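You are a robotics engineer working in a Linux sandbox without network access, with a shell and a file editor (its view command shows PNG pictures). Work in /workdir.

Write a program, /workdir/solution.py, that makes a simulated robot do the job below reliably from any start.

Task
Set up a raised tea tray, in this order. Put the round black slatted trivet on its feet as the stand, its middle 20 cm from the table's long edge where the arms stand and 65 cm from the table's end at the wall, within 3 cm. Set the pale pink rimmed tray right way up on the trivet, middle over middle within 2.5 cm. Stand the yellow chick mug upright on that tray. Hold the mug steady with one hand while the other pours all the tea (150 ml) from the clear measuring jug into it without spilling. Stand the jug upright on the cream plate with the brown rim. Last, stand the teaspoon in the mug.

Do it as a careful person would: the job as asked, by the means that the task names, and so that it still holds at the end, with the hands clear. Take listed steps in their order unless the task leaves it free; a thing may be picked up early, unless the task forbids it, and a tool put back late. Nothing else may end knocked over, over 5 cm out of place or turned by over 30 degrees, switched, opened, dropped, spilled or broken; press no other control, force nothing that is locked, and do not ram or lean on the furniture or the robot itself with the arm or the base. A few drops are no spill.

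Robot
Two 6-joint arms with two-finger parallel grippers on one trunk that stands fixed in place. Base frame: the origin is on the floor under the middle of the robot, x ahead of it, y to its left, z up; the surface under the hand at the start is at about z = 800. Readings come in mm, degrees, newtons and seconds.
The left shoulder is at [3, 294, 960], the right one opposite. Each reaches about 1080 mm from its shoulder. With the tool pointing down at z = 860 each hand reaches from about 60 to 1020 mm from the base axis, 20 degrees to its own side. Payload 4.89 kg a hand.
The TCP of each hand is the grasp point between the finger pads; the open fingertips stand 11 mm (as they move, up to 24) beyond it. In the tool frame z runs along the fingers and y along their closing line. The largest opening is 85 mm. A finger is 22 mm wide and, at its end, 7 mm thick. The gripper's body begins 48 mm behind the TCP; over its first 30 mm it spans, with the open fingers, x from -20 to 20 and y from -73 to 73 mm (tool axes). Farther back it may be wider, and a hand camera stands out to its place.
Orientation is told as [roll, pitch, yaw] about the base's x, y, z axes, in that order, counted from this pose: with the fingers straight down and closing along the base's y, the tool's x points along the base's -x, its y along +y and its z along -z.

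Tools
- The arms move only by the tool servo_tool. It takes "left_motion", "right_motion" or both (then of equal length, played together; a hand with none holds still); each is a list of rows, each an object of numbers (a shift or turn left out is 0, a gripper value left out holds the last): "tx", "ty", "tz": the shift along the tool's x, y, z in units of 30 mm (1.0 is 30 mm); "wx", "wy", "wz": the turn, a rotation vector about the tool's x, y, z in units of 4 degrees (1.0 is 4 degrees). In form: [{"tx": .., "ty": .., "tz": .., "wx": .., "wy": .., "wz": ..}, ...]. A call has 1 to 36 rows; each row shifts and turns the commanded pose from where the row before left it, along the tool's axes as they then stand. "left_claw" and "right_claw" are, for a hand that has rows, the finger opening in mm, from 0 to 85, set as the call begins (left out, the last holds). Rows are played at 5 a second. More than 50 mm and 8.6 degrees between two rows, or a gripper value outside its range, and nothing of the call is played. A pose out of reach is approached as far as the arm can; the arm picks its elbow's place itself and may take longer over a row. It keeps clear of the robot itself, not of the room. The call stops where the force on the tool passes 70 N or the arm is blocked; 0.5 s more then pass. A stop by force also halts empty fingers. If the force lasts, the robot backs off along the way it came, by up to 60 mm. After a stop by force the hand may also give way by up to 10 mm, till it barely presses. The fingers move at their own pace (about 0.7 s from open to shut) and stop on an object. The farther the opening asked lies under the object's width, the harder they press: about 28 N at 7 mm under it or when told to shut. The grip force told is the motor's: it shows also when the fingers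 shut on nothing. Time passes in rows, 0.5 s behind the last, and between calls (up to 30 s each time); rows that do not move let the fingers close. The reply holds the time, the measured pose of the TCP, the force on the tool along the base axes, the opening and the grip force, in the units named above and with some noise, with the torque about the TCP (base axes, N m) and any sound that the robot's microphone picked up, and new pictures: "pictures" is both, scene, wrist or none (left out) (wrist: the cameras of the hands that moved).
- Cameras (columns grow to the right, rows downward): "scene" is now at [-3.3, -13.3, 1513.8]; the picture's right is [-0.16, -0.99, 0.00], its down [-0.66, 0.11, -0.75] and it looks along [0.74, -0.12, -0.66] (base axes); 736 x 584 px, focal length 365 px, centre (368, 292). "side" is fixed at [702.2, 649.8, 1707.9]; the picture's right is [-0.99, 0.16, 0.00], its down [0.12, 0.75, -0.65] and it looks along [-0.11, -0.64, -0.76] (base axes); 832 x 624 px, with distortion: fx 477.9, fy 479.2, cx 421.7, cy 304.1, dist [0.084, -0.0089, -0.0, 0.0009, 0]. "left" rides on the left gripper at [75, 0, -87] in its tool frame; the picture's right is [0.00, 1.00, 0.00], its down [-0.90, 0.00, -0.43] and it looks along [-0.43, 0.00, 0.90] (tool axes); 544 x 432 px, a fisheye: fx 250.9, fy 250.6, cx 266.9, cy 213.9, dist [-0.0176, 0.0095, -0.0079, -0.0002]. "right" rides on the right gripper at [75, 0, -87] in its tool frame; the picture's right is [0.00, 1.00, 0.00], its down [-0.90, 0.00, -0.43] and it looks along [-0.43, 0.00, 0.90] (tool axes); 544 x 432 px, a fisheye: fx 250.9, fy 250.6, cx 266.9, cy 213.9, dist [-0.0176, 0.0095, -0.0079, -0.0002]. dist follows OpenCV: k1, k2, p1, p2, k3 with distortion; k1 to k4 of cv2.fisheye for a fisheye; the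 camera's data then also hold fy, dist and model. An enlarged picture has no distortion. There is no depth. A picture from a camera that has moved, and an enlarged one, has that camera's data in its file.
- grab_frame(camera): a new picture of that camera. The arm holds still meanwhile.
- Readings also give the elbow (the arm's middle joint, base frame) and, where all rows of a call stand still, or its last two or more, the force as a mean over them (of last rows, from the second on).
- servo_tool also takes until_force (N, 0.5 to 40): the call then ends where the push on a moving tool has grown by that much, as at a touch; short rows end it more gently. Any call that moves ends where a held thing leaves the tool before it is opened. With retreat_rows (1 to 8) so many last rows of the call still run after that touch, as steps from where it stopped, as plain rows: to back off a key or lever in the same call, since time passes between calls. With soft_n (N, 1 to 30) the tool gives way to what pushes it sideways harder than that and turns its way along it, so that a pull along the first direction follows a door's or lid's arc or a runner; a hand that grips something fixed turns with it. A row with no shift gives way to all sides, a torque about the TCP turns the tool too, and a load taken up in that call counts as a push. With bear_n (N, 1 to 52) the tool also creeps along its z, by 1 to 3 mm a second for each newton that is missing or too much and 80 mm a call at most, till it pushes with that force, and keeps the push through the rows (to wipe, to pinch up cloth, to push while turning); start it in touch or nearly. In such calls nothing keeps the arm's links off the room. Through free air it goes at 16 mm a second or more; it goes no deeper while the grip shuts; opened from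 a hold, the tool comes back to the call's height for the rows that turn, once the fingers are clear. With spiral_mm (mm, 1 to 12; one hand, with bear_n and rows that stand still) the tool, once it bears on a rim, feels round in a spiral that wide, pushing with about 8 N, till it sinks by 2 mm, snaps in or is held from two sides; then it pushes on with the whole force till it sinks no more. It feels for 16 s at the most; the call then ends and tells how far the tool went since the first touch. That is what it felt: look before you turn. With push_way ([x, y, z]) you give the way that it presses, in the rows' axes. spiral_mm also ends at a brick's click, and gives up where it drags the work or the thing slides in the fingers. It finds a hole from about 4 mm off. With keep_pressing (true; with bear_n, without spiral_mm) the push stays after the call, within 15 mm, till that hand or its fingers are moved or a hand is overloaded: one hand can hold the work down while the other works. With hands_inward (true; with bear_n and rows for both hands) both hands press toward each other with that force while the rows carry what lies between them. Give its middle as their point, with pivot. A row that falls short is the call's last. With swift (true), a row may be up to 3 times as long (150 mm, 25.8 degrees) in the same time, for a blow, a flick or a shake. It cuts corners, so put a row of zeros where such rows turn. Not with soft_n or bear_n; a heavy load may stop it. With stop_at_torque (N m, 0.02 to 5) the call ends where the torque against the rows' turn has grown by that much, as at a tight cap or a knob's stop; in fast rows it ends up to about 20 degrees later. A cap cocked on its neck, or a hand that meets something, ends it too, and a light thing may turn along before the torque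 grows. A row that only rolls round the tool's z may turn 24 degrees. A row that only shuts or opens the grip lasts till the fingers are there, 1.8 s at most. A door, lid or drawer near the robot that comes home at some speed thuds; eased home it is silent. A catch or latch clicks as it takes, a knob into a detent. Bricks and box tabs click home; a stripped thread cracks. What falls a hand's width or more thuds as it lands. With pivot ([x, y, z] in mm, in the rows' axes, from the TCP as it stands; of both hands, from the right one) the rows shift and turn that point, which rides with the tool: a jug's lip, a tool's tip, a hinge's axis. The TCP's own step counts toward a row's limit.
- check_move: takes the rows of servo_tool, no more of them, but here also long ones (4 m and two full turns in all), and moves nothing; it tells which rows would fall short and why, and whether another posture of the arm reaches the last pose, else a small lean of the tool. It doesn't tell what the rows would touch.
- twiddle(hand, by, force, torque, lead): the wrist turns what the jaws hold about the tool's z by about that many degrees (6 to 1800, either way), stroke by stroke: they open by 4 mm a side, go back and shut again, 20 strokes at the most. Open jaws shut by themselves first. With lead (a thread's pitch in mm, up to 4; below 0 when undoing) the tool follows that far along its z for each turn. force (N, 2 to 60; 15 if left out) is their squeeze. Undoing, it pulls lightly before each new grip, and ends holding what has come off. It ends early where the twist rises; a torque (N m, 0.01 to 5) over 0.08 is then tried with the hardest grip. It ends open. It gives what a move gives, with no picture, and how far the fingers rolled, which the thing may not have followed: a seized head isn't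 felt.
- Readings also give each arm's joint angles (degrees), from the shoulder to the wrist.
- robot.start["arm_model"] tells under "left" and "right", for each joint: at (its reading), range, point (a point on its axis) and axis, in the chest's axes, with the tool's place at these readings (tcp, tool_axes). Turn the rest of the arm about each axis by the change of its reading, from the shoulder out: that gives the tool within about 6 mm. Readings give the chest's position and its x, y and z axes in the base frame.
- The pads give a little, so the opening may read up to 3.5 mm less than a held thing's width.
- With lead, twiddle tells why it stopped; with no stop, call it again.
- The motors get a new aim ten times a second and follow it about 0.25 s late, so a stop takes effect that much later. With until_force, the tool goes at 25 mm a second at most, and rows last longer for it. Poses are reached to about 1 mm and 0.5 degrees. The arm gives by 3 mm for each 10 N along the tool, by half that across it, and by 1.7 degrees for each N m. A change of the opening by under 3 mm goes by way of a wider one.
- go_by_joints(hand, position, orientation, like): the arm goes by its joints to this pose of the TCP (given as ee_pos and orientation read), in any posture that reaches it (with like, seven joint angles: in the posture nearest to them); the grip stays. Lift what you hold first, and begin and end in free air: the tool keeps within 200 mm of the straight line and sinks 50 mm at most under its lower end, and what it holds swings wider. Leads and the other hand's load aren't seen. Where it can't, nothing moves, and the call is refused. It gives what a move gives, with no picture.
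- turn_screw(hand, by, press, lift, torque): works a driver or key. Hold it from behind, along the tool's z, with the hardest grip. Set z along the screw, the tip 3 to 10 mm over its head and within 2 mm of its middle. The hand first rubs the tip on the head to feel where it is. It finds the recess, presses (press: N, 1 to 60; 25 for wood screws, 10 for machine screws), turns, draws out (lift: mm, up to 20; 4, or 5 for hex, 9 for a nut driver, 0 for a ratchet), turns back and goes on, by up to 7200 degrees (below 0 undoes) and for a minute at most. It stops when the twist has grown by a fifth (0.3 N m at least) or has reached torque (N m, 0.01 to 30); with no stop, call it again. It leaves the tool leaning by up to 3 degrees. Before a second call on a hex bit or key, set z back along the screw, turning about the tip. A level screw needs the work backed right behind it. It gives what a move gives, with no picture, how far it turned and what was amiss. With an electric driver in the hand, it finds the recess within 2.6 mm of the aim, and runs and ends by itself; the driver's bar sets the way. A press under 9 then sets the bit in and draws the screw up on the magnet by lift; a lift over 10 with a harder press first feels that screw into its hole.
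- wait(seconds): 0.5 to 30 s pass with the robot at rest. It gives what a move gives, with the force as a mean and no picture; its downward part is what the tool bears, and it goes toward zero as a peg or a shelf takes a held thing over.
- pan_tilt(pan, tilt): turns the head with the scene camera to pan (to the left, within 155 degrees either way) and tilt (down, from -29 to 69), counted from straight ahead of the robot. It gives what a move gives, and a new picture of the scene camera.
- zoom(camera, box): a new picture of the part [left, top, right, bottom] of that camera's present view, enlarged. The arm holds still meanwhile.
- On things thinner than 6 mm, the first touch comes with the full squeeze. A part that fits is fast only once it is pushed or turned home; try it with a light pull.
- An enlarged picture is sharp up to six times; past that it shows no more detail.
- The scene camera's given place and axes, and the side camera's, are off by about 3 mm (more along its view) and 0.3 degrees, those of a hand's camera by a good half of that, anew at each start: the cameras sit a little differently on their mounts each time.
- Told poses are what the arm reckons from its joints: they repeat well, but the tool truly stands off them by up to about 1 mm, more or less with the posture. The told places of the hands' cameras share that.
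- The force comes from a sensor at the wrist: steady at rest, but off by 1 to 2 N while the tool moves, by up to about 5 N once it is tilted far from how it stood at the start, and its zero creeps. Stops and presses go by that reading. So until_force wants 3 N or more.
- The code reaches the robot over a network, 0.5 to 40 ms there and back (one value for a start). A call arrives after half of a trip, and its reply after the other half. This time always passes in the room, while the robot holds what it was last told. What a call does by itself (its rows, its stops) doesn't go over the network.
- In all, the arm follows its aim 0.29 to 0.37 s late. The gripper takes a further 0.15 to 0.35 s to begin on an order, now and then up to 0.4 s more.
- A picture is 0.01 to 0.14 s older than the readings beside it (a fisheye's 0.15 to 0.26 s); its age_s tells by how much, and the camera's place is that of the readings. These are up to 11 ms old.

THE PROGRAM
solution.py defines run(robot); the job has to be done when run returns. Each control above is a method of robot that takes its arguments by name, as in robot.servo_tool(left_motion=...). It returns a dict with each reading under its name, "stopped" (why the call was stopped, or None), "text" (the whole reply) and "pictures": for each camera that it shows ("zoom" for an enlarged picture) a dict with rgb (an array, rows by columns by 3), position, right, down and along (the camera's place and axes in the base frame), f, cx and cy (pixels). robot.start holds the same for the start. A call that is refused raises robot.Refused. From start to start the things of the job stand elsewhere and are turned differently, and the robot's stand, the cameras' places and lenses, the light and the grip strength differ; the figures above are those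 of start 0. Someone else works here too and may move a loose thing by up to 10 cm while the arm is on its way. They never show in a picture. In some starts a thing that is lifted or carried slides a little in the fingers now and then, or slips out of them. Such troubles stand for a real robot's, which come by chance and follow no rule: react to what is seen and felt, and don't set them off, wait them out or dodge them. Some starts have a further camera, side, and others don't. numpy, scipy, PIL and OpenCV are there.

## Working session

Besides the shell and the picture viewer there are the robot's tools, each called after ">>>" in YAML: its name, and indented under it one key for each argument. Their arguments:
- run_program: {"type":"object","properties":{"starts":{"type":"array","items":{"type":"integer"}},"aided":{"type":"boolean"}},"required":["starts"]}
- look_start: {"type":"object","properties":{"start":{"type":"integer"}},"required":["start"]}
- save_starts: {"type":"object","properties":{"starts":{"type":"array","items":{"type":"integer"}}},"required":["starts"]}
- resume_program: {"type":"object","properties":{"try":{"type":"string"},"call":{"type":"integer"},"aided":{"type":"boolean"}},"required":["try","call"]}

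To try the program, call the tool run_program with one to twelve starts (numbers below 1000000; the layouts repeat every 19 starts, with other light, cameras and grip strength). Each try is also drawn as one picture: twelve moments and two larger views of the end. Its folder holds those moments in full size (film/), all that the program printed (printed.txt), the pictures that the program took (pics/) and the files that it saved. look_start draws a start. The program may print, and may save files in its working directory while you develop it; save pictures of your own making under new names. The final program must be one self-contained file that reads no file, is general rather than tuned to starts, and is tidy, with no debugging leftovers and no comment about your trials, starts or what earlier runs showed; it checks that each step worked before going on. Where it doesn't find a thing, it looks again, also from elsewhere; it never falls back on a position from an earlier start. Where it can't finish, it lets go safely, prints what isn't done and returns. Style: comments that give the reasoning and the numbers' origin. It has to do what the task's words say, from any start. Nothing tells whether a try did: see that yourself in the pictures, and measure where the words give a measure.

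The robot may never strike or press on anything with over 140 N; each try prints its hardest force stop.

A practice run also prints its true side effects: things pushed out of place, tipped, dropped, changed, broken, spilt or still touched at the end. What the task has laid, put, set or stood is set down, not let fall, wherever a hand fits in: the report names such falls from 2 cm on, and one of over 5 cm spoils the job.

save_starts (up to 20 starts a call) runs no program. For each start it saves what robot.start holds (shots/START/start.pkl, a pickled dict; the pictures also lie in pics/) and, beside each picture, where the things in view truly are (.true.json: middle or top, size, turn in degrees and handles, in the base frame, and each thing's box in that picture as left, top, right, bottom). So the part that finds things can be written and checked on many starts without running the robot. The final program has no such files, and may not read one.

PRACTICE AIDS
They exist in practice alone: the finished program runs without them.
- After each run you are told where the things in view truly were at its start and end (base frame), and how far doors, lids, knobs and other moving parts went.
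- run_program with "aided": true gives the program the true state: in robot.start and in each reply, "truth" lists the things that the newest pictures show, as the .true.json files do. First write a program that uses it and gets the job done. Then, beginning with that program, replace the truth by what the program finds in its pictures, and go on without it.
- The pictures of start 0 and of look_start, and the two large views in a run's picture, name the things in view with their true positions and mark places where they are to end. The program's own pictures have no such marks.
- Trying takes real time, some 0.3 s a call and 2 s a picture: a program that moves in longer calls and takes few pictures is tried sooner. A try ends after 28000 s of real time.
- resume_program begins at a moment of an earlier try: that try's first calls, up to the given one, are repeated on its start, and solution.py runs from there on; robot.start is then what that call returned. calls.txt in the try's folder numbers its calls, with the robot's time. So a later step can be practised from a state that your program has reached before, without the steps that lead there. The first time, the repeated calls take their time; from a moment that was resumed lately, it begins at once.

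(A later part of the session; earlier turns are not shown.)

>>> run_program:
  starts: [0,1,2,3,4,6,7,8,9,10,13,17]
  aided: true

```text
start 0: the program ran to its end; ended at 1741 s after 737 calls; force stops 0; side effects: none; picture: runs/036_start0/film.png
truly, at the start (base frame, mm): trivet middle [508.0, 70.0, 809.0], turned -96.0 degrees; back table top [740.0, 134.0, 800.0], turned 90.0 degrees; small tray middle [579.0, -463.0, 810.0], turned 90.0 degrees; chick mug middle [819.0, -469.0, 857.0], turned 176.0 degrees; measuring jug middle [893.0, 63.0, 872.0], turned -176.0 degrees; side plate middle [822.0, 307.0, 809.0], turned 27.0 degrees; teaspoon middle [838.0, -85.0, 807.0], turned -176.0 degrees
truly, at the end (base frame, mm): trivet middle [628.0, 24.0, 809.0], turned -96.0 degrees; back table top [740.0, 134.0, 800.0], turned 90.0 degrees; small tray middle [629.0, 26.0, 828.0], turned 90.0 degrees; chick mug middle [637.0, 10.0, 878.0], turned -21.0 degrees; measuring jug middle [820.0, 320.0, 877.0], turned 107.0 degrees; side plate middle [822.0, 307.0, 809.0], turned 27.0 degrees; teaspoon middle [581.0, -18.0, 829.0], turned -61.0 degrees
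truly, parts that move: lamp head turns from -30 (shut) to 50 (open) degrees: -0.4 at the start, -0.4 to -0.4 on the way, -0.4 at the end; lamp button slides from 0 (shut) to 2 (open) mm: -0 at the start, -0 to -0 on the way, -0 at the end; thermometer button slides from 0 (shut) to 2 (open) mm: -0 at the start, -0 to -0 on the way, -0 at the end
Trying to stand the spoon in the mug: [let go at [72.0, -172.0] -> [156.0, -206.0, -10.0] yaw -179.0 tilt 176 [797.0, 819.0]].
Trying to stand the spoon in the mug: [let go at [80.0, -118.0] -> [15.0, -150.0, 19.0] yaw 61.0 tilt 12 [816.0, 858.0]].
Trying to stand the spoon in the mug: [let go at [-7.0, -101.0] -> [-51.0, -45.0, 11.0] yaw -61.0 tilt 176 [818.0, 840.0]].
Trying to stand the spoon in the mug: the spoon was not found.
Trying to stand the spoon in the mug: the spoon was not found.
Trying to stand the spoon in the mug: the spoon was not found.
Trying to stand the spoon in the mug: the spoon was not found.
Trying to stand the spoon in the mug: the spoon was not found.
Trying to stand the spoon in the mug: the spoon was not found.
Trying to stand the spoon in the mug: the spoon was not found.
Trying to stand the spoon in the mug: the spoon was not found.
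Trying to stand the spoon in the mug: the spoon was not found.
Trying to stand the spoon in the mug: the spoon was not found.
Trying to stand the spoon in the mug: the spoon was not found.
Trying to stand the spoon in the mug: the spoon was not found.
Trying to stand the spoon in the mug: the spoon was not found.
Trying to stand the spoon in the mug: the left arm stopped: it fell short of its aim.
Trying to stand the spoon in the mug: the spoon was not found.
Not done: stand the spoon in the mug.
calls 737 clock 1740.5 cpu 284.6

start 1: the program ran to its end; ended at 1692 s after 722 calls; force stops 0; side effects: none; picture: runs/036_start1/film.png
truly, at the start (base frame, mm): trivet middle [717.0, 206.0, 809.0], turned -125.0 degrees; back table top [790.0, 134.0, 800.0], turned 90.0 degrees; small tray middle [596.0, -394.0, 810.0], turned 90.0 degrees; chick mug middle [873.0, -420.0, 857.0], turned 73.0 degrees; measuring jug middle [965.0, -85.0, 872.0], turned -4.0 degrees; side plate middle [1000.0, 235.0, 809.0], turned -86.0 degrees; teaspoon middle [972.0, -255.0, 807.0], turned -112.0 degrees
truly, at the end (base frame, mm): trivet middle [680.0, 23.0, 809.0], turned -123.0 degrees; back table top [790.0, 134.0, 800.0], turned 90.0 degrees; small tray middle [684.0, 25.0, 828.0], turned 90.0 degrees; chick mug middle [686.0, 4.0, 878.0], turned -24.0 degrees; measuring jug middle [1004.0, 244.0, 877.0], turned 92.0 degrees; side plate middle [1000.0, 235.0, 809.0], turned -86.0 degrees; teaspoon middle [754.0, -13.0, 837.0], turned -135.0 degrees
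truly, parts that move: thermometer button slides from 0 (shut) to 2 (open) mm: -0 at the start, -0 to -0 on the way, -0 at the end; lamp head turns from -30 (shut) to 50 (open) degrees: -0.4 at the start, -0.4 to -0.4 on the way, -0.4 at the end; lamp button slides from 0 (shut) to 2 (open) mm: -0 at the start, -0 to -0 on the way, -0 at the end
Trying to stand the spoon in the mug: [let go at [81.0, -171.0] -> [151.0, -123.0, -11.0] yaw -149.0 tilt 18 [796.0, 819.0]].
Trying to stand the spoon in the mug: [let go at [27.0, -64.0] -> [70.0, -37.0, 19.0] yaw -135.0 tilt 16 [815.0, 859.0]].
Trying to stand the spoon in the mug: the spoon was not found.
Trying to stand the spoon in the mug: the spoon was not found.
Trying to stand the spoon in the mug: the spoon was not found.
Trying to stand the spoon in the mug: the spoon was not found.
Trying to stand the spoon in the mug: the spoon was not found.
Trying to stand the spoon in the mug: the spoon was not found.
Trying to stand the spoon in the mug: the spoon was not found.
Trying to stand the spoon in the mug: the spoon was not found.
Trying to stand the spoon in the mug: the spoon was not found.
Trying to stand the spoon in the mug: the spoon was not found.
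Trying to stand the spoon in the mug: the spoon was not found.
Trying to stand the spoon in the mug: the spoon was not found.
Trying to stand the spoon in the mug: the spoon was not found.
Trying to stand the spoon in the mug: the right arm stopped: it fell short of its aim.
Trying to stand the spoon in the mug: the spoon was not found.
Trying to stand the spoon in the mug: the spoon was not found.
Not done: stand the spoon in the mug.
calls 722 clock 1691.5 cpu 283.4

start 2: the program ran to its end; ended at 1206 s after 520 calls; force stops 0; side effects: none; picture: runs/036_start2/film.png
truly, at the start (base frame, mm): trivet middle [621.0, 10.0, 809.0], turned -128.0 degrees; back table top [790.0, 84.0, 800.0], turned 90.0 degrees; small tray middle [553.0, -410.0, 810.0], turned 90.0 degrees; chick mug middle [896.0, -426.0, 857.0], turned 62.0 degrees; measuring jug middle [922.0, -30.0, 872.0], turned -59.0 degrees; side plate middle [893.0, 262.0, 809.0], turned -88.0 degrees; teaspoon middle [757.0, -244.0, 807.0], turned -29.0 degrees
truly, at the end (base frame, mm): trivet middle [676.0, -32.0, 809.0], turned -128.0 degrees; back table top [790.0, 84.0, 800.0], turned 90.0 degrees; small tray middle [678.0, -32.0, 828.0], turned 90.0 degrees; chick mug middle [684.0, -51.0, 878.0], turned -19.0 degrees; measuring jug middle [891.0, 246.0, 877.0], turned -81.0 degrees; side plate middle [891.0, 261.0, 809.0], turned -88.0 degrees; teaspoon middle [685.0, -17.0, 892.0], turned -97.0 degrees
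truly, parts that move: lamp head turns from -30 (shut) to 50 (open) degrees: -0.4 at the start, -0.4 to -0.4 on the way, -0.4 at the end; lamp button slides from 0 (shut) to 2 (open) mm: -0 at the start, -0 to -0 on the way, -0 at the end; thermometer button slides from 0 (shut) to 2 (open) mm: -0 at the start, -0 to -0 on the way, -0 at the end
Trying to set the tray on the trivet: the tray is not between the fingers (gap 0.0 mm).
Trying to stand the spoon in the mug: [let go at [-2.0, -199.0] -> [65.0, -162.0, -11.0] yaw -158.0 tilt 0 [800.0, 814.0]].
Trying to stand the spoon in the mug: the spoon is not between the fingers (gap 0.0 mm).
Trying to stand the spoon in the mug: the right arm stopped: stopped in row 19 (right hand): the held thing left the tool; the commanded pose is now the measured one.
Trying to stand the spoon in the mug: the spoon is not between the fingers (gap 0.0 mm).
Trying to stand the spoon in the mug: the spoon is not between the fingers (gap 0.0 mm).
Trying to stand the spoon in the mug: the spoon is not between the fingers (gap 0.0 mm).
Trying to stand the spoon in the mug: [let go at [10.0, -59.0] -> [-20.0, -109.0, 11.0] yaw 25.0 tilt 176 [818.0, 840.0]].
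Trying to stand the spoon in the mug: the spoon was not found.
Trying to stand the spoon in the mug: the spoon was not found.
Trying to stand the spoon in the mug: [let go at [1.0, -167.0] -> [-15.0, -174.0, 10.0] yaw -69.0 tilt 25 [792.0, 864.0]].
Trying to stand the spoon in the mug: [let go at [83.0, -159.0] -> [142.0, -110.0, -11.0] yaw -134.0 tilt 0 [800.0, 814.0]].
Trying to stand the spoon in the mug: the spoon is no longer seen where it was.
Trying to stand the spoon in the mug: the right arm stopped: stopped in row 17 (right hand): the held thing left the tool; the commanded pose is now the measured one.
All steps are done.
calls 520 clock 1206.2 cpu 121.2

start 3: the program ran to its end; ended at 1719 s after 722 calls; force stops 0; side effects: teaspoon was dropped, not set down; picture: runs/036_start3/film.png
truly, at the start (base frame, mm): trivet middle [550.0, 286.0, 809.0], turned 178.0 degrees; back table top [740.0, 134.0, 800.0], turned 90.0 degrees; small tray middle [503.0, -284.0, 810.0], turned 90.0 degrees; chick mug middle [801.0, -560.0, 857.0], turned 58.0 degrees; measuring jug middle [832.0, 52.0, 872.0], turned 107.0 degrees; side plate middle [904.0, 445.0, 809.0], turned -28.0 degrees; teaspoon middle [844.0, -128.0, 807.0], turned 27.0 degrees
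truly, at the end (base frame, mm): trivet middle [630.0, 19.0, 809.0], turned 177.0 degrees; back table top [740.0, 134.0, 800.0], turned 90.0 degrees; small tray middle [632.0, 23.0, 828.0], turned 90.0 degrees; chick mug middle [623.0, 8.0, 878.0], turned -48.0 degrees; measuring jug middle [891.0, 458.0, 877.0], turned 136.0 degrees; side plate middle [904.0, 445.0, 809.0], turned -28.0 degrees; teaspoon middle [711.0, -42.0, 835.0], turned -152.0 degrees
truly, parts that move: lamp head turns from -30 (shut) to 50 (open) degrees: -0.4 at the start, -0.4 to -0.4 on the way, -0.4 at the end; lamp button slides from 0 (shut) to 2 (open) mm: -0 at the start, -0 to -0 on the way, -0 at the end; thermometer button slides from 0 (shut) to 2 (open) mm: -0 at the start, -0 to -0 on the way, -0 at the end
Trying to stand the spoon in the mug: [let go at [-4.0, -114.0] -> [30.0, -160.0, 19.0] yaw 112.0 tilt 11 [817.0, 857.0]].
Trying to stand the spoon in the mug: the spoon is not between the fingers (gap 0.0 mm).
Trying to stand the spoon in the mug: the spoon is not between the fingers (gap 0.0 mm).
Trying to stand the spoon in the mug: [let go at [11.0, -48.0] -> [79.0, -66.0, 17.0] yaw -152.0 tilt 172 [818.0, 852.0]].
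Trying to stand the spoon in the mug: the spoon was not found.
Trying to stand the spoon in the mug: the spoon was not found.
Trying to stand the spoon in the mug: the spoon was not found.
Trying to stand the spoon in the mug: the spoon was not found.
Trying to stand the spoon in the mug: the spoon is no longer seen where it was.
Trying to stand the spoon in the mug: the spoon was not found.
Trying to stand the spoon in the mug: the spoon was not found.
Trying to stand the spoon in the mug: the spoon was not found.
Trying to stand the spoon in the mug: the spoon was not found.
Trying to stand the spoon in the mug: the spoon was not found.
Trying to stand the spoon in the mug: the spoon was not found.
Trying to stand the spoon in the mug: the right arm stopped: it fell short of its aim.
Trying to stand the spoon in the mug: the spoon was not found.
Trying to stand the spoon in the mug: the spoon was not found.
Trying to stand the spoon in the mug: the spoon is no longer seen where it was.
Trying to stand the spoon in the mug: the spoon is not between the fingers (gap 0.0 mm).
Not done: stand the spoon in the mug.
calls 722 clock 1718.7 cpu 276.0

start 4: the program ran to its end; ended at 845 s after 362 calls; force stops 0; side effects: none; picture: runs/036_start4/film.png
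truly, at the start (base frame, mm): trivet middle [600.0, 300.0, 809.0], turned 90.0 degrees; back table top [740.0, 184.0, 800.0], turned 90.0 degrees; small tray middle [593.0, -242.0, 810.0], turned 90.0 degrees; chick mug middle [768.0, -499.0, 857.0], turned 1.0 degrees; measuring jug middle [843.0, 56.0, 872.0], turned -23.0 degrees; side plate middle [842.0, 342.0, 809.0], turned -148.0 degrees; teaspoon middle [832.0, -280.0, 807.0], turned -95.0 degrees; lamp head middle [953.0, -402.0, 1135.0], turned to -0.4 degrees (shut -30.0, open 50.0)
truly, at the end (base frame, mm): trivet middle [630.0, 69.0, 809.0], turned 89.0 degrees; back table top [740.0, 184.0, 800.0], turned 90.0 degrees; small tray middle [526.0, -191.0, 810.0], turned 119.0 degrees; chick mug middle [632.0, 56.0, 875.0], turned -22.0 degrees; measuring jug middle [843.0, 361.0, 877.0], turned 91.0 degrees; side plate middle [842.0, 342.0, 809.0], turned -148.0 degrees; teaspoon middle [478.0, -166.0, 810.0], turned -135.0 degrees
truly, parts that move: lamp head turns from -30 (shut) to 50 (open) degrees: -0.4 at the start, -0.4 to -0.4 on the way, -0.4 at the end; lamp button slides from 0 (shut) to 2 (open) mm: -0 at the start, -0 to -0 on the way, -0 at the end; thermometer button slides from 0 (shut) to 2 (open) mm: -0 at the start, -0 to -0 on the way, -0 at the end
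lt 17 [814.0, 859.0]].
Trying to stand the spoon in the mug: the spoon is no longer seen where it was.
Trying to stand the spoon in the mug: the right arm stopped: stopped in row 20 (right hand): the held thing left the tool; the commanded pose is now the measured one.
Trying to stand the spoon in the mug: the spoon is no longer seen where it was.
Trying to stand the spoon in the mug: the spoon was not found.
Trying to stand the spoon in the mug: the spoon is no longer seen where it was.
Trying to stand the spoon in the mug: the spoon is no longer seen where it was.
Trying to stand the spoon in the mug: the right arm stopped: stopped in row 29 (right hand): the arm was blocked; the commanded pose is now the measured one.
Trying to stand the mug on the tray: the right arm stopped: it fell short of its aim.
Trying to stand the mug on the tray: the tray is no longer seen where it was.
Trying to set the tray on the trivet: no grip takes the tray to its place.
Trying to set the tray on the trivet: no grip takes the tray to its place.
Trying to set the tray on the trivet: no grip takes the tray to its place.
Trying to set the tray on the trivet: no grip takes the tray to its place.
Trying to set the tray on the trivet: no grip takes the tray to its place.
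Trying to set the tray on the trivet: no grip takes the tray to its place.
Trying to set the tray on the trivet: no grip takes the tray to its place.
Trying to set the tray on the trivet: no grip takes the tray to its place.
Trying to set the tray on the trivet: no grip takes the tray to its place.
Trying to set the tray on the trivet: no grip takes the tray to its place.
Trying to set the tray on the trivet: no grip takes the tray to its place.
Trying to set the tray on the trivet: no grip takes the tray to its place.
Trying to set the tray on the trivet: no grip takes the tray to its place.
Trying to set the tray on the trivet: no grip takes the tray to its place.
Trying to set the tray on the trivet: no grip takes the tray to its place.
Trying to set the tray on the trivet: no grip takes the tray to its place.
Trying to set the tray on the trivet: no grip takes the tray to its place.
Trying to set the tray on the trivet: no grip takes the tray to its place.
Trying to set the tray on the trivet: no grip takes the tray to its place.
Not done: set the tray on the trivet; stand the mug on the tray; pour the tea into the mug; stand the jug on the plate; stand the spoon in the mug.
calls 362 clock 844.8 cpu 139.6

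start 6: the program ran to its end; ended at 893 s after 417 calls; force stops 0; side effects: none; picture: runs/036_start6/film.png
truly, at the start (base frame, mm): trivet middle [279.0, 219.0, 809.0], turned -176.0 degrees; back table top [490.0, 184.0, 800.0], turned 90.0 degrees; small tray middle [336.0, -183.0, 810.0], turned 90.0 degrees; chick mug middle [502.0, -510.0, 857.0], turned 132.0 degrees; measuring jug middle [619.0, 87.0, 872.0], turned -125.0 degrees; side plate middle [587.0, 329.0, 809.0], turned 130.0 degrees; teaspoon middle [655.0, -298.0, 807.0], turned -124.0 degrees; lamp head middle [703.0, -402.0, 1135.0], turned to -0.4 degrees (shut -30.0, open 50.0)
truly, at the end (base frame, mm): trivet middle [378.0, 71.0, 809.0], turned -178.0 degrees; back table top [490.0, 184.0, 800.0], turned 90.0 degrees; small tray middle [379.0, 72.0, 828.0], turned 90.0 degrees; chick mug middle [382.0, 63.0, 878.0], turned -30.0 degrees; measuring jug middle [582.0, 342.0, 877.0], turned 122.0 degrees; side plate middle [587.0, 329.0, 809.0], turned 130.0 degrees; teaspoon middle [389.0, 84.0, 889.0], turned -166.0 degrees; lamp head middle [703.0, -402.0, 1135.0], turned to -0.4 degrees (shut -30.0, open 50.0)
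truly, parts that move: lamp head turns from -30 (shut) to 50 (open) degrees: -0.4 at the start, -0.4 to -0.4 on the way, -0.4 at the end; lamp button slides from 0 (shut) to 2 (open) mm: -0 at the start, -0 to -0 on the way, -0 at the end; thermometer button slides from 0 (shut) to 2 (open) mm: -0 at the start, -0 to -0 on the way, -0 at the end
Trying to put the trivet in its place: the trivet has run into something.
Trying to stand the spoon in the mug: the spoon is no longer seen where it was.
Trying to stand the spoon in the mug: [let go at [56.0, -76.0] -> [102.0, -27.0, 19.0] yaw -121.0 tilt 12 [816.0, 857.0]].
Trying to stand the spoon in the mug: [let go at [81.0, -123.0] -> [110.0, -83.0, 19.0] yaw -174.0 tilt 10 [817.0, 856.0]].
Trying to stand the spoon in the mug: the spoon is not between the fingers (gap 0.0 mm).
Trying to stand the spoon in the mug: the spoon is not between the fingers (gap 0.0 mm).
Trying to stand the spoon in the mug: [let go at [24.0, -73.0] -> [86.0, -84.0, 19.0] yaw 168.0 tilt 10 [817.0, 856.0]].
Trying to stand the spoon in the mug: [let go at [46.0, -133.0] -> [96.0, -161.0, 19.0] yaw 118.0 tilt 11 [817.0, 857.0]].
Trying to stand the spoon in the mug: the spoon is not between the fingers (gap 0.0 mm).
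Trying to stand the spoon in the mug: the spoon is no longer seen where it was.
Trying to stand the spoon in the mug: the spoon is not between the fingers (gap 0.0 mm).
Trying to stand the spoon in the mug: the spoon is not between the fingers (gap 0.0 mm).
All steps are done.
calls 417 clock 893.3 cpu 76.2

start 7: the program ran to its end; ended at 612 s after 272 calls; force stops 0; side effects: none; picture: runs/036_start7/film.png
truly, at the start (base frame, mm): trivet middle [530.0, 152.0, 809.0], turned 103.0 degrees; back table top [690.0, 84.0, 800.0], turned 90.0 degrees; small tray middle [531.0, -295.0, 810.0], turned 90.0 degrees; chick mug middle [767.0, -490.0, 857.0], turned -169.0 degrees; measuring jug middle [872.0, -18.0, 872.0], turned 113.0 degrees; side plate middle [777.0, 328.0, 809.0], turned 91.0 degrees; teaspoon middle [761.0, -312.0, 807.0], turned -168.0 degrees
truly, at the end (base frame, mm): trivet middle [578.0, -27.0, 809.0], turned 104.0 degrees; back table top [690.0, 84.0, 800.0], turned 90.0 degrees; small tray middle [573.0, -28.0, 828.0], turned 90.0 degrees; chick mug middle [574.0, -44.0, 878.0], turned -19.0 degrees; measuring jug middle [772.0, 337.0, 877.0], turned 93.0 degrees; side plate middle [777.0, 328.0, 809.0], turned 91.0 degrees; teaspoon middle [640.0, -72.0, 828.0], turned -108.0 degrees
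truly, parts that move: lamp head turns from -30 (shut) to 50 (open) degrees: -0.4 at the start, -0.4 to -0.4 on the way, -0.4 at the end; lamp button slides from 0 (shut) to 2 (open) mm: -0 at the start, -0 to -0 on the way, -0 at the end; thermometer button slides from 0 (shut) to 2 (open) mm: -0 at the start, -0 to -0 on the way, -0 at the end
Trying to put the trivet in its place: the trivet is no longer seen where it was.
Trying to stand the spoon in the mug: [let go at [108.0, -201.0] -> [157.0, -130.0, -11.0] yaw -129.0 tilt 5 [799.0, 815.0]].
Trying to stand the spoon in the mug: [let go at [55.0, -109.0] -> [69.0, -46.0, 10.0] yaw -108.0 tilt 18 [817.0, 840.0]].
Trying to stand the spoon in the mug: no fingers reach the spoon.
Trying to stand the spoon in the mug: the spoon is no longer seen where it was.
Trying to stand the spoon in the mug: no fingers reach the spoon.
Trying to stand the spoon in the mug: no fingers reach the spoon.
Trying to stand the spoon in the mug: no fingers reach the spoon.
Trying to stand the spoon in the mug: no fingers reach the spoon.
Trying to stand the spoon in the mug: no fingers reach the spoon.
Trying to stand the spoon in the mug: no fingers reach the spoon.
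Trying to stand the spoon in the mug: no fingers reach the spoon.
Trying to stand the spoon in the mug: no fingers reach the spoon.
Trying to stand the spoon in the mug: no fingers reach the spoon.
Trying to stand the spoon in the mug: no fingers reach the spoon.
Trying to stand the spoon in the mug: no fingers reach the spoon.
Trying to stand the spoon in the mug: no fingers reach the spoon.
Trying to stand the spoon in the mug: no fingers reach the spoon.
Trying to stand the spoon in the mug: no fingers reach the spoon.
Trying to stand the spoon in the mug: no fingers reach the spoon.
Not done: stand the spoon in the mug.
calls 272 clock 612.1 cpu 86.1

start 8: the program ran to its end; ended at 1211 s after 573 calls; force stops 0; side effects: teaspoon was dropped, not set down; picture: runs/036_start8/film.png
truly, at the start (base frame, mm): trivet middle [595.0, 264.0, 809.0], turned -91.0 degrees; back table top [790.0, 134.0, 800.0], turned 90.0 degrees; small tray middle [580.0, -257.0, 810.0], turned 90.0 degrees; chick mug middle [715.0, -544.0, 857.0], turned -135.0 degrees; measuring jug middle [939.0, -129.0, 872.0], turned 21.0 degrees; side plate middle [812.0, 259.0, 809.0], turned 175.0 degrees; teaspoon middle [829.0, -369.0, 807.0], turned 145.0 degrees
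truly, at the end (base frame, mm): trivet middle [678.0, 22.0, 809.0], turned -90.0 degrees; back table top [790.0, 134.0, 800.0], turned 90.0 degrees; small tray middle [678.0, 21.0, 828.0], turned -90.0 degrees; chick mug middle [681.0, 3.0, 878.0], turned -17.0 degrees; measuring jug middle [815.0, 266.0, 877.0], turned 60.0 degrees; side plate middle [812.0, 259.0, 809.0], turned 175.0 degrees; teaspoon middle [659.0, -94.0, 833.0], turned 51.0 degrees
truly, parts that move: lamp head turns from -30 (shut) to 50 (open) degrees: -0.4 at the start, -0.4 to -0.4 on the way, -0.4 at the end; lamp button slides from 0 (shut) to 2 (open) mm: -0 at the start, -0 to -0 on the way, -0 at the end; thermometer button slides from 0 (shut) to 2 (open) mm: -0 at the start, -0 to -0 on the way, -0 at the end
Trying to stand the spoon in the mug: [let go at [65.0, -110.0] -> [108.0, -151.0, 19.0] yaw 134.0 tilt 10 [817.0, 856.0]].
Trying to stand the spoon in the mug: the spoon is no longer seen where it was.
Trying to stand the spoon in the mug: the spoon is no longer seen where it was.
Trying to stand the spoon in the mug: the spoon is not between the fingers (gap 0.0 mm).
Trying to stand the spoon in the mug: the spoon is not between the fingers (gap 0.0 mm).
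Trying to stand the spoon in the mug: no fingers reach the spoon.
Trying to stand the spoon in the mug: the spoon is not between the fingers (gap 0.0 mm).
Trying to stand the spoon in the mug: the spoon is no longer seen where it was.
Trying to stand the spoon in the mug: the spoon is no longer seen where it was.
Trying to stand the spoon in the mug: the spoon is not between the fingers (gap 0.0 mm).
Trying to stand the spoon in the mug: no grip takes the spoon to its place.
Trying to stand the spoon in the mug: no fingers reach the spoon.
Trying to stand the spoon in the mug: no fingers reach the spoon.
Trying to stand the spoon in the mug: the spoon is no longer seen where it was.
Trying to stand the spoon in the mug: [let go at [53.0, -90.0] -> [-75.0, -69.0, 19.0] yaw -22.0 tilt 12 [816.0, 858.0]].
Trying to stand the mug on the tray: the tray is no longer seen where it was.
Trying to set the tray on the trivet: no grip takes the spoon to its place.
Trying to stand the mug on the tray: the right arm stopped: stopped in row 10 (right hand): the held thing left the tool; the commanded pose is now the measured one.
Trying to set the tray on the trivet: the mug is no longer seen where it was.
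Trying to stand the spoon in the mug: the spoon is no longer seen where it was.
Trying to stand the spoon in the mug: [let go at [31.0, -58.0] -> [-17.0, -116.0, 15.0] yaw 51.0 tilt 174 [818.0, 847.0]].
Trying to stand the spoon in the mug: the spoon was not found.
Not done: stand the spoon in the mug.
calls 573 clock 1211.1 cpu 132.4

start 9: the program ran to its end; ended at 2714 s after 1293 calls; force stops 1, the hardest at 70 N; side effects: chick mug tipped; spilled 139 ml or g; something was spilt; picture: runs/036_start9/film.png
truly, at the start (base frame, mm): trivet middle [657.0, 91.0, 809.0], turned 82.0 degrees; back table top [740.0, 134.0, 800.0], turned 90.0 degrees; small tray middle [535.0, -295.0, 810.0], turned 90.0 degrees; chick mug middle [828.0, -500.0, 857.0], turned -58.0 degrees; measuring jug middle [868.0, 57.0, 872.0], turned 88.0 degrees; side plate middle [884.0, 390.0, 809.0], turned 66.0 degrees; teaspoon middle [904.0, -261.0, 807.0], turned 21.0 degrees
truly, at the end (base frame, mm): trivet middle [631.0, 18.0, 809.0], turned 83.0 degrees; back table top [740.0, 134.0, 800.0], turned 90.0 degrees; small tray middle [905.0, 21.0, 810.0], turned -2.0 degrees; chick mug middle [514.0, -165.0, 846.0], turned -112.0 degrees; measuring jug middle [885.0, 402.0, 877.0], turned 104.0 degrees; side plate middle [884.0, 390.0, 809.0], turned 66.0 degrees; teaspoon middle [496.0, -206.0, 815.0], turned -58.0 degrees
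truly, parts that move: thermometer button slides from 0 (shut) to 2 (open) mm: -0 at the start, -0 to -0 on the way, -0 at the end; lamp head turns from -30 (shut) to 50 (open) degrees: -0.4 at the start, -0.4 to -0.4 on the way, -0.4 at the end; lamp button slides from 0 (shut) to 2 (open) mm: -0 at the start, -0 to -0 on the way, -0 at the end
w 17 (right hand): the held thing left the tool; the commanded pose is now the measured one.
Trying to stand the spoon in the mug: [let go at [101.0, -204.0] -> [-15.0, -224.0, -11.0] yaw 9.0 tilt 18 [796.0, 819.0]].
Trying to stand the spoon in the mug: [let go at [0.0, -156.0] -> [55.0, -225.0, -11.0] yaw 135.0 tilt 0 [800.0, 814.0]].
Trying to stand the spoon in the mug: [let go at [-5.0, -56.0] -> [10.0, -98.0, 33.0] yaw -53.0 tilt 31 [811.0, 890.0]].
Trying to stand the spoon in the mug: the spoon was not found.
Trying to stand the spoon in the mug: the spoon was not found.
Trying to stand the spoon in the mug: the spoon was not found.
Trying to stand the spoon in the mug: the spoon was not found.
Trying to stand the spoon in the mug: the spoon was not found.
Trying to stand the spoon in the mug: the spoon was not found.
Trying to stand the spoon in the mug: the spoon is no longer seen where it was.
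Trying to stand the spoon in the mug: the spoon was not found.
Trying to stand the spoon in the mug: the spoon was not found.
Trying to stand the spoon in the mug: the spoon met something before the mug's floor.
Trying to stand the mug on the tray: the left arm stopped: it fell short of its aim.
Trying to stand the mug on the tray: the mug was not found.
Trying to stand the mug on the tray: the mug was not found.
Trying to stand the mug on the tray: the mug was not found.
Trying to stand the mug on the tray: the mug was not found.
Trying to stand the mug on the tray: the mug was not found.
Trying to stand the mug on the tray: the mug was not found.
Trying to stand the mug on the tray: the mug was not found.
Trying to stand the mug on the tray: the mug was not found.
Trying to stand the mug on the tray: the mug was not found.
Trying to stand the mug on the tray: the mug was not found.
Trying to stand the mug on the tray: the mug was not found.
Trying to stand the mug on the tray: the mug was not found.
Trying to stand the mug on the tray: the mug was not found.
Trying to stand the mug on the tray: the right arm stopped: it fell short of its aim.
Trying to stand the mug on the tray: the mug was not found.
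Trying to stand the mug on the tray: the mug was not found.
Trying to stand the mug on the tray: the left arm stopped: it fell short of its aim.
Trying to stand the mug on the tray: the mug was not found.
Not done: stand the mug on the tray; pour the tea into the mug; stand the jug on the plate; stand the spoon in the mug.
calls 1293 clock 2714.2 cpu 335.1

start 10: the program ran to its end; ended at 978 s after 456 calls; force stops 0; side effects: teaspoon was dropped, not set down; picture: runs/036_start10/film.png
truly, at the start (base frame, mm): trivet middle [547.0, 257.0, 809.0], turned -57.0 degrees; back table top [740.0, 184.0, 800.0], turned 90.0 degrees; small tray middle [566.0, -302.0, 810.0], turned 90.0 degrees; chick mug middle [842.0, -384.0, 857.0], turned -149.0 degrees; measuring jug middle [914.0, 61.0, 872.0], turned 161.0 degrees; side plate middle [933.0, 330.0, 809.0], turned 83.0 degrees; teaspoon middle [805.0, -160.0, 807.0], turned 118.0 degrees
truly, at the end (base frame, mm): trivet middle [632.0, 74.0, 809.0], turned -57.0 degrees; back table top [740.0, 184.0, 800.0], turned 90.0 degrees; small tray middle [634.0, 76.0, 828.0], turned 90.0 degrees; chick mug middle [636.0, 58.0, 878.0], turned -22.0 degrees; measuring jug middle [935.0, 340.0, 877.0], turned 104.0 degrees; side plate middle [933.0, 330.0, 809.0], turned 83.0 degrees; teaspoon middle [660.0, -88.0, 837.0], turned 90.0 degrees
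truly, parts that move: lamp head turns from -30 (shut) to 50 (open) degrees: -0.4 at the start, -0.4 to -0.4 on the way, -0.4 at the end; lamp button slides from 0 (shut) to 2 (open) mm: -0 at the start, -0 to -0 on the way, -0 at the end; thermometer button slides from 0 (shut) to 2 (open) mm: -0 at the start, -0 to -0 on the way, -0 at the end
Trying to stand the spoon in the mug: [let go at [79.0, -188.0] -> [152.0, -231.0, -11.0] yaw 157.0 tilt 5 [799.0, 815.0]].
Trying to stand the spoon in the mug: [let go at [55.0, -108.0] -> [109.0, -144.0, 19.0] yaw 144.0 tilt 11 [817.0, 857.0]].
Trying to stand the spoon in the mug: the spoon is no longer seen where it was.
Trying to stand the spoon in the mug: the spoon is no longer seen where it was.
Trying to stand the spoon in the mug: the spoon is not between the fingers (gap 0.0 mm).
Trying to stand the spoon in the mug: the spoon is no longer seen where it was.
Trying to stand the spoon in the mug: the spoon is not between the fingers (gap 0.0 mm).
Trying to stand the spoon in the mug: [let go at [33.0, -112.0] -> [26.0, -162.0, 19.0] yaw 90.0 tilt 10 [817.0, 857.0]].
Trying to stand the spoon in the mug: the spoon is not between the fingers (gap 0.0 mm).
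Trying to stand the spoon in the mug: the spoon is not between the fingers (gap 0.0 mm).
Trying to stand the spoon in the mug: the spoon is not between the fingers (gap 0.0 mm).
Trying to stand the spoon in the mug: the spoon is no longer seen where it was.
Trying to stand the spoon in the mug: the spoon is not between the fingers (gap 0.0 mm).
Trying to stand the spoon in the mug: the spoon is not between the fingers (gap 0.0 mm).
Trying to stand the spoon in the mug: the spoon is not between the fingers (gap 0.0 mm).
Trying to stand the spoon in the mug: the spoon is not between the fingers (gap 0.0 mm).
Trying to stand the spoon in the mug: the spoon is not between the fingers (gap 0.0 mm).
Not done: stand the spoon in the mug.
calls 456 clock 978.4 cpu 85.7

start 13: the program ran to its end; ended at 745 s after 322 calls; force stops 0; side effects: none; picture: runs/036_start13/film.png
truly, at the start (base frame, mm): trivet middle [535.0, 310.0, 809.0], turned -10.0 degrees; back table top [690.0, 134.0, 800.0], turned 90.0 degrees; small tray middle [518.0, -248.0, 810.0], turned 90.0 degrees; chick mug middle [852.0, -380.0, 857.0], turned 7.0 degrees; measuring jug middle [892.0, 67.0, 872.0], turned 5.0 degrees; side plate middle [839.0, 308.0, 809.0], turned 30.0 degrees; teaspoon middle [724.0, -240.0, 807.0], turned -85.0 degrees; lamp head middle [902.0, -452.0, 1135.0], turned to -0.4 degrees (shut -30.0, open 50.0)
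truly, at the end (base frame, mm): trivet middle [579.0, 21.0, 809.0], turned -12.0 degrees; back table top [690.0, 134.0, 800.0], turned 90.0 degrees; small tray middle [577.0, 18.0, 828.0], turned 90.0 degrees; chick mug middle [572.0, 1.0, 878.0], turned -22.0 degrees; measuring jug middle [834.0, 328.0, 877.0], turned 105.0 degrees; side plate middle [839.0, 308.0, 809.0], turned 30.0 degrees; teaspoon middle [587.0, 8.0, 892.0], turned 147.0 degrees
truly, parts that move: lamp head turns from -30 (shut) to 50 (open) degrees: -0.4 at the start, -0.4 to -0.4 on the way, -0.4 at the end; lamp button slides from 0 (shut) to 2 (open) mm: -0 at the start, -0 to -0 on the way, -0 at the end; thermometer button slides from 0 (shut) to 2 (open) mm: -0 at the start, -0 to -0 on the way, -0 at the end
Trying to set the tray on the trivet: the tray is no longer seen where it was.
Trying to stand the spoon in the mug: [let go at [75.0, -149.0] -> [61.0, -159.0, 15.0] yaw -92.0 tilt 28 [793.0, 872.0]].
Trying to stand the spoon in the mug: [let go at [46.0, -240.0] -> [-21.0, -310.0, -10.0] yaw 42.0 tilt 176 [797.0, 819.0]].
Trying to stand the spoon in the mug: [let go at [-2.0, -200.0] -> [-98.0, -139.0, -11.0] yaw -20.0 tilt 13 [797.0, 818.0]].
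Trying to stand the spoon in the mug: the spoon is no longer seen where it was.
Trying to stand the spoon in the mug: the spoon is not between the fingers (gap 0.0 mm).
Trying to stand the spoon in the mug: the spoon is no longer seen where it was.
Trying to stand the spoon in the mug: [let go at [31.0, -198.0] -> [122.0, -189.0, -10.0] yaw 173.0 tilt 176 [797.0, 819.0]].
All steps are done.
calls 322 clock 744.7 cpu 55.7

start 17: the program ran to its end; ended at 1527 s after 660 calls; force stops 0; side effects: none; picture: runs/036_start17/film.png
truly, at the start (base frame, mm): trivet middle [657.0, 95.0, 809.0], turned 79.0 degrees; back table top [740.0, 84.0, 800.0], turned 90.0 degrees; small tray middle [622.0, -425.0, 810.0], turned 90.0 degrees; chick mug middle [861.0, -437.0, 857.0], turned -178.0 degrees; measuring jug middle [878.0, 34.0, 872.0], turned -180.0 degrees; side plate middle [908.0, 347.0, 809.0], turned -87.0 degrees; teaspoon middle [944.0, -174.0, 807.0], turned 53.0 degrees
truly, at the end (base frame, mm): trivet middle [630.0, -33.0, 809.0], turned 80.0 degrees; back table top [740.0, 84.0, 800.0], turned 90.0 degrees; small tray middle [634.0, -28.0, 828.0], turned 90.0 degrees; chick mug middle [638.0, -48.0, 878.0], turned -25.0 degrees; measuring jug middle [911.0, 334.0, 877.0], turned -106.0 degrees; side plate middle [908.0, 347.0, 809.0], turned -87.0 degrees; teaspoon middle [644.0, -86.0, 888.0], turned -39.0 degrees
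truly, parts that move: thermometer button slides from 0 (shut) to 2 (open) mm: -0 at the start, -0 to -0 on the way, -0 at the end; lamp head turns from -30 (shut) to 50 (open) degrees: -0.4 at the start, -0.4 to -0.4 on the way, -0.4 at the end; lamp button slides from 0 (shut) to 2 (open) mm: -0 at the start, -0 to -0 on the way, -0 at the end
Trying to stand the spoon in the mug: the spoon is not between the fingers (gap 0.0 mm).
Trying to stand the spoon in the mug: [let go at [-8.0, -156.0] -> [25.0, -186.0, -10.0] yaw -145.0 tilt 176 [797.0, 819.0]].
Trying to stand the spoon in the mug: the spoon is not between the fingers (gap 0.0 mm).
Trying to stand the spoon in the mug: the spoon is not between the fingers (gap 0.0 mm).
Trying to stand the spoon in the mug: the spoon is not between the fingers (gap 0.0 mm).
Trying to stand the spoon in the mug: the spoon is not between the fingers (gap 0.0 mm).
Trying to stand the spoon in the mug: the spoon is not between the fingers (gap 0.0 mm).
Trying to stand the spoon in the mug: [let go at [26.0, -62.0] -> [8.0, -57.0, 70.0] yaw -39.0 tilt 82 [817.0, 960.0]].
Trying to stand the spoon in the mug: the spoon was not found.
Trying to stand the spoon in the mug: the spoon was not found.
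Trying to stand the spoon in the mug: the spoon was not found.
Trying to stand the spoon in the mug: the spoon was not found.
Trying to stand the spoon in the mug: the spoon was not found.
Trying to stand the spoon in the mug: the spoon was not found.
Trying to stand the spoon in the mug: the spoon was not found.
Trying to stand the spoon in the mug: the spoon was not found.
Trying to stand the spoon in the mug: the spoon was not found.
Trying to stand the spoon in the mug: the spoon was not found.
Trying to stand the spoon in the mug: the spoon was not found.
Not done: stand the spoon in the mug.
calls 660 clock 1527.0 cpu 228.2
```

```bash
cd /workdir; grep -n "blocked" runs/036_start4/log.txt | cut -c1-200; n=$(grep -n "blocked" runs/036_start4/log.txt | head -1 | cut -d: -f1); sed -n "$((n-50)),$((n+8))p" runs/036_start4/log.txt | cut -c1-230
```

```text
536:312  718.4 spoon>travel r n29 [788.3, -349.7, 958.6] [4.9, 64.8, 124.5] F[-8.4, 3.0, -3.2] M[-0.41, 0.46, 0.45] gap 6.8 30.8 STOP stopped in row 29 (right hand): the arm was blocked
      ## locate spoon None
279  642.8 spoon>measure>look_down>travel>park>travel l n21 [300.2, 449.3, 1269.8] [0.3, -0.2, -0.1] F[0.9, 0.1, -0.1] M[0.01, 0.14, -0.02] gap 84.9 0.0
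280  646.5 spoon>measure>look_down>travel r n15 [479.8, -56.5, 966.2] [6.1, 5.2, 61.0] F[0.3, -0.6, 1.4] M[0.1, -0.01, 0.01] gap 84.9 0.0
281  646.5 spoon>measure>look_down>from_hand
      ## locate spoon 0.39 at [450.1, -69.7, 800.0] yaw 26.2 err 225.8 mm -164.8 deg
282  651.2 spoon>take>close_on>travel>park>travel r n15 [301.4, -349.3, 1270.8] [0.0, 0.2, -0.2] F[0.6, 0.1, 0.5] M[-0.01, 0.08, 0.01] gap 84.9 0.0
283  657.1 spoon>take>close_on>travel l n26 [421.2, -85.1, 896.2] [0.0, 40.2, -153.8] F[0.9, 0.3, 2.0] M[-0.09, 0.24, 0.01] gap 84.9 0.1
284  660.2 spoon>take>close_on>set_fingers l n8 [420.9, -85.1, 896.2] [0.0, 40.1, -153.8] F[1.2, 0.4, 2.0] M[-0.11, 0.26, 0.01] gap 27.9 0.0
285  660.2 spoon>take>close_on>reach_for>from_hand
      ## recheck spoon [0.34 0.41] False at [583.7, -73.5, 800.0] yaw -62.2 err 206.8 mm 106.8 deg known at [450.1, -69.7, 800.0] yaw 26.2 err 225.8 mm -164.8 deg
286  663.0 spoon>take>close_on>set_fingers l n8 [421.0, -85.1, 896.3] [0.0, 40.1, -153.8] F[1.3, 0.3, 2.1] M[-0.1, 0.27, 0.02] gap 27.9 0.1
287  664.3 spoon>take>close_on l n3 [421.0, -85.1, 896.3] [0.0, 40.1, -153.8] F[1.2, 0.5, 2.0] M[-0.11, 0.27, 0.0] gap 27.9 0.1
288  666.6 spoon>measure>look_down>travel l n4 [474.1, -98.8, 952.1] [14.8, 35.9, -143.7] F[0.8, 0.1, 1.5] M[-0.01, 0.2, -0.02] gap 85.2 0.1
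289  666.6 spoon>measure>look_down>from_hand
      ## locate spoon 0.48 at [654.1, -212.3, 800.0] yaw -67.1 err 128.9 mm 101.9 deg
290  669.5 spoon>measure>look_down>travel l n6 [551.7, -203.7, 959.8] [23.1, 26.3, -141.7] F[1.0, -0.4, 1.4] M[0.09, 0.21, 0.01] gap 85.2 0.2
291  669.5 spoon>measure>look_down>from_hand
      ## locate spoon 0.42 at [651.7, -210.9, 800.0] yaw -67.9 err 127.6 mm 101.1 deg
292  676.7 spoon>take>close_on>travel>park>travel l n28 [301.0, 448.9, 1270.5] [0.2, 0.0, -0.1] F[0.9, -0.1, -0.7] M[0.04, 0.14, -0.01] gap 85.2 0.2
293  681.2 spoon>take>close_on>travel r n19 [640.6, -181.0, 896.8] [0.4, 40.2, 112.3] F[-1.9, 1.2, -0.5] M[-0.11, -0.22, 0.19] gap 84.9 0.1
294  684.3 spoon>take>close_on>set_fingers r n8 [640.5, -180.9, 896.7] [0.3, 40.2, 112.3] F[-1.6, 1.0, 0.1] M[-0.07, -0.17, 0.14] gap 27.9 0.1
295  684.3 spoon>take>close_on>reach_for>from_hand
      ## recheck spoon [0.32 0.37] False False known at [651.7, -210.9, 800.0] yaw -67.9 err 127.6 mm 101.1 deg
296  687.1 spoon>take>close_on>set_fingers r n8 [640.5, -180.9, 896.7] [0.3, 40.2, 112.3] F[-1.9, 0.4, 0.1] M[0.0, -0.21, 0.19] gap 27.9 0.0
297  688.5 spoon>take>close_on r n3 [640.5, -181.0, 896.7] [0.3, 40.2, 112.3] F[-1.8, 0.8, 0.2] M[-0.04, -0.19, 0.17] gap 27.9 0.0
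298  690.4 spoon>measure>look_down>travel r n6 [627.6, -168.9, 936.5] [0.0, 15.4, 119.9] F[-1.2, -0.4, 0.1] M[0.08, -0.15, 0.07] gap 85.2 0.1
299  690.4 spoon>measure>look_down>from_hand
      ## locate spoon 0.39 at [650.2, -204.6, 800.0] yaw 114.4 err 129.7 mm -76.6 deg
300  693.9 spoon>take>close_on>travel r n9 [662.0, -230.0, 897.6] [0.2, -30.2, 114.4] F[0.0, -0.6, 1.1] M[-0.02, -0.07, -0.02] gap 85.2 0.0
301  697.0 spoon>take>close_on>set_fingers r n8 [662.0, -230.1, 897.5] [0.2, -30.2, 114.3] F[0.5, -0.8, 0.3] M[0.05, 0.01, 0.01] gap 27.6 0.2
302  697.0 spoon>take>close_on>reach_for>from_hand
303  700.0 spoon>take>close_on>reach_for>feel r n11 [662.1, -229.4, 862.2] [0.2, -30.2, 114.3] F[-0.4, -0.2, 1.8] M[-0.11, -0.12, -0.02] gap 27.6 0.1
304  700.0 spoon>take>close_on>reach_for>from_hand
305  702.5 spoon>take>close_on>reach_for>feel r n9 [662.1, -229.4, 835.7] [0.2, -30.2, 114.3] F[-0.5, 0.2, 1.4] M[-0.14, -0.13, -0.01] gap 27.6 0.0
306  702.5 spoon>take>close_on>reach_for>from_hand
307  704.1 spoon>take>close_on>feel r n7 [662.3, -229.5, 829.5] [0.3, -30.2, 114.3] F[0.5, 0.2, 3.4] M[-0.17, 0.02, 0.04] gap 27.6 0.2 STOP stopped in row 5 (right hand): touch
308  705.4 spoon>take>close_on r n3 [662.2, -229.5, 829.6] [0.2, -30.2, 114.3] F[0.1, 0.2, 1.6] M[-0.15, -0.07, 0.02] gap 27.6 0.1
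309  708.3 spoon>take>close_on>set_fingers r n8 [662.2, -229.9, 830.0] [1.0, -30.2, 114.2] F[1.4, -0.8, 2.2] M[-0.29, 0.37, 0.19] gap 6.8 30.9
        small tray ([529.0, -185.0, 810.0], 117.0, 0, [800.0, 820.0])
        teaspoon ([541.0, -276.0, 810.0], -170.0, 5, [802.0, 818.0])
310  710.2 spoon>take r n6 [661.8, -229.6, 847.5] [1.1, -30.3, 114.2] F[-1.9, -0.4, 0.4] M[-0.09, 0.4, 0.12] gap 5.6 29.1
        small tray ([529.0, -185.0, 818.0], 117.0, 5, [799.0, 838.0])
        chick mug ([490.0, -198.0, 865.0], 37.0, 5, [801.0, 929.0])
        teaspoon ([542.0, -276.0, 816.0], -170.0, 6, [802.0, 830.0])
      @@ spoon off [-20.0, 128.0, -14.0] tilt 6 (supposed 1) gap 5.6 low 802.0
311  711.9 spoon r n5 [661.2, -229.5, 872.6] [0.5, -30.2, 114.5] F[-0.6, -1.4, -1.4] M[-0.05, 0.16, 0.24] gap 3.7 26.9
        small tray ([531.0, -184.0, 830.0], 117.0, 13, [798.0, 863.0])
        chick mug ([486.0, -200.0, 871.0], 38.0, 13, [799.0, 944.0])
        teaspoon ([544.0, -275.0, 824.0], -170.0, 13, [801.0, 846.0])
      @@ spoon off [-20.0, 125.0, -30.0] tilt 13 (supposed 0) gap 3.7 low 801.0
312  718.4 spoon>travel r n29 [788.3, -349.7, 958.6] [4.9, 64.8, 124.5] F[-8.4, 3.0, -3.2] M[-0.41, 0.46, 0.45] gap 6.8 30.8 STOP stopped in row 29 (right hand): the arm was blocked
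        small tray ([679.0, -376.0, 893.0], 129.0, 39, [795.0, 992.0])
        chick mug ([597.0, -317.0, 882.0], 55.0, 39, [779.0, 985.0])
        teaspoon ([634.0, -363.0, 863.0], -129.0, 26, [840.0, 885.0])
      @@ spoon off [67.0, 137.0, 94.0] tilt 26 (supposed 95) gap 6.8 low 840.0
313  725.0 release>put_back>travel r n29 [662.1, -229.9, 871.5] [1.2, -30.2, 114.0] F[0.8, -1.3, 1.9] M[-0.04, 0.19, 0.12] gap 4.0 26.7
        small tray ([528.0, -193.0, 825.0], 119.0, 8, [791.0, 858.0])
        chick mug ([452.0, -138.0, 864.0], 56.0, 8, [794.0, 934.0])
        teaspoon ([480.0, -168.0, 818.0], -134.0, 9, [801.0, 834.0])
```

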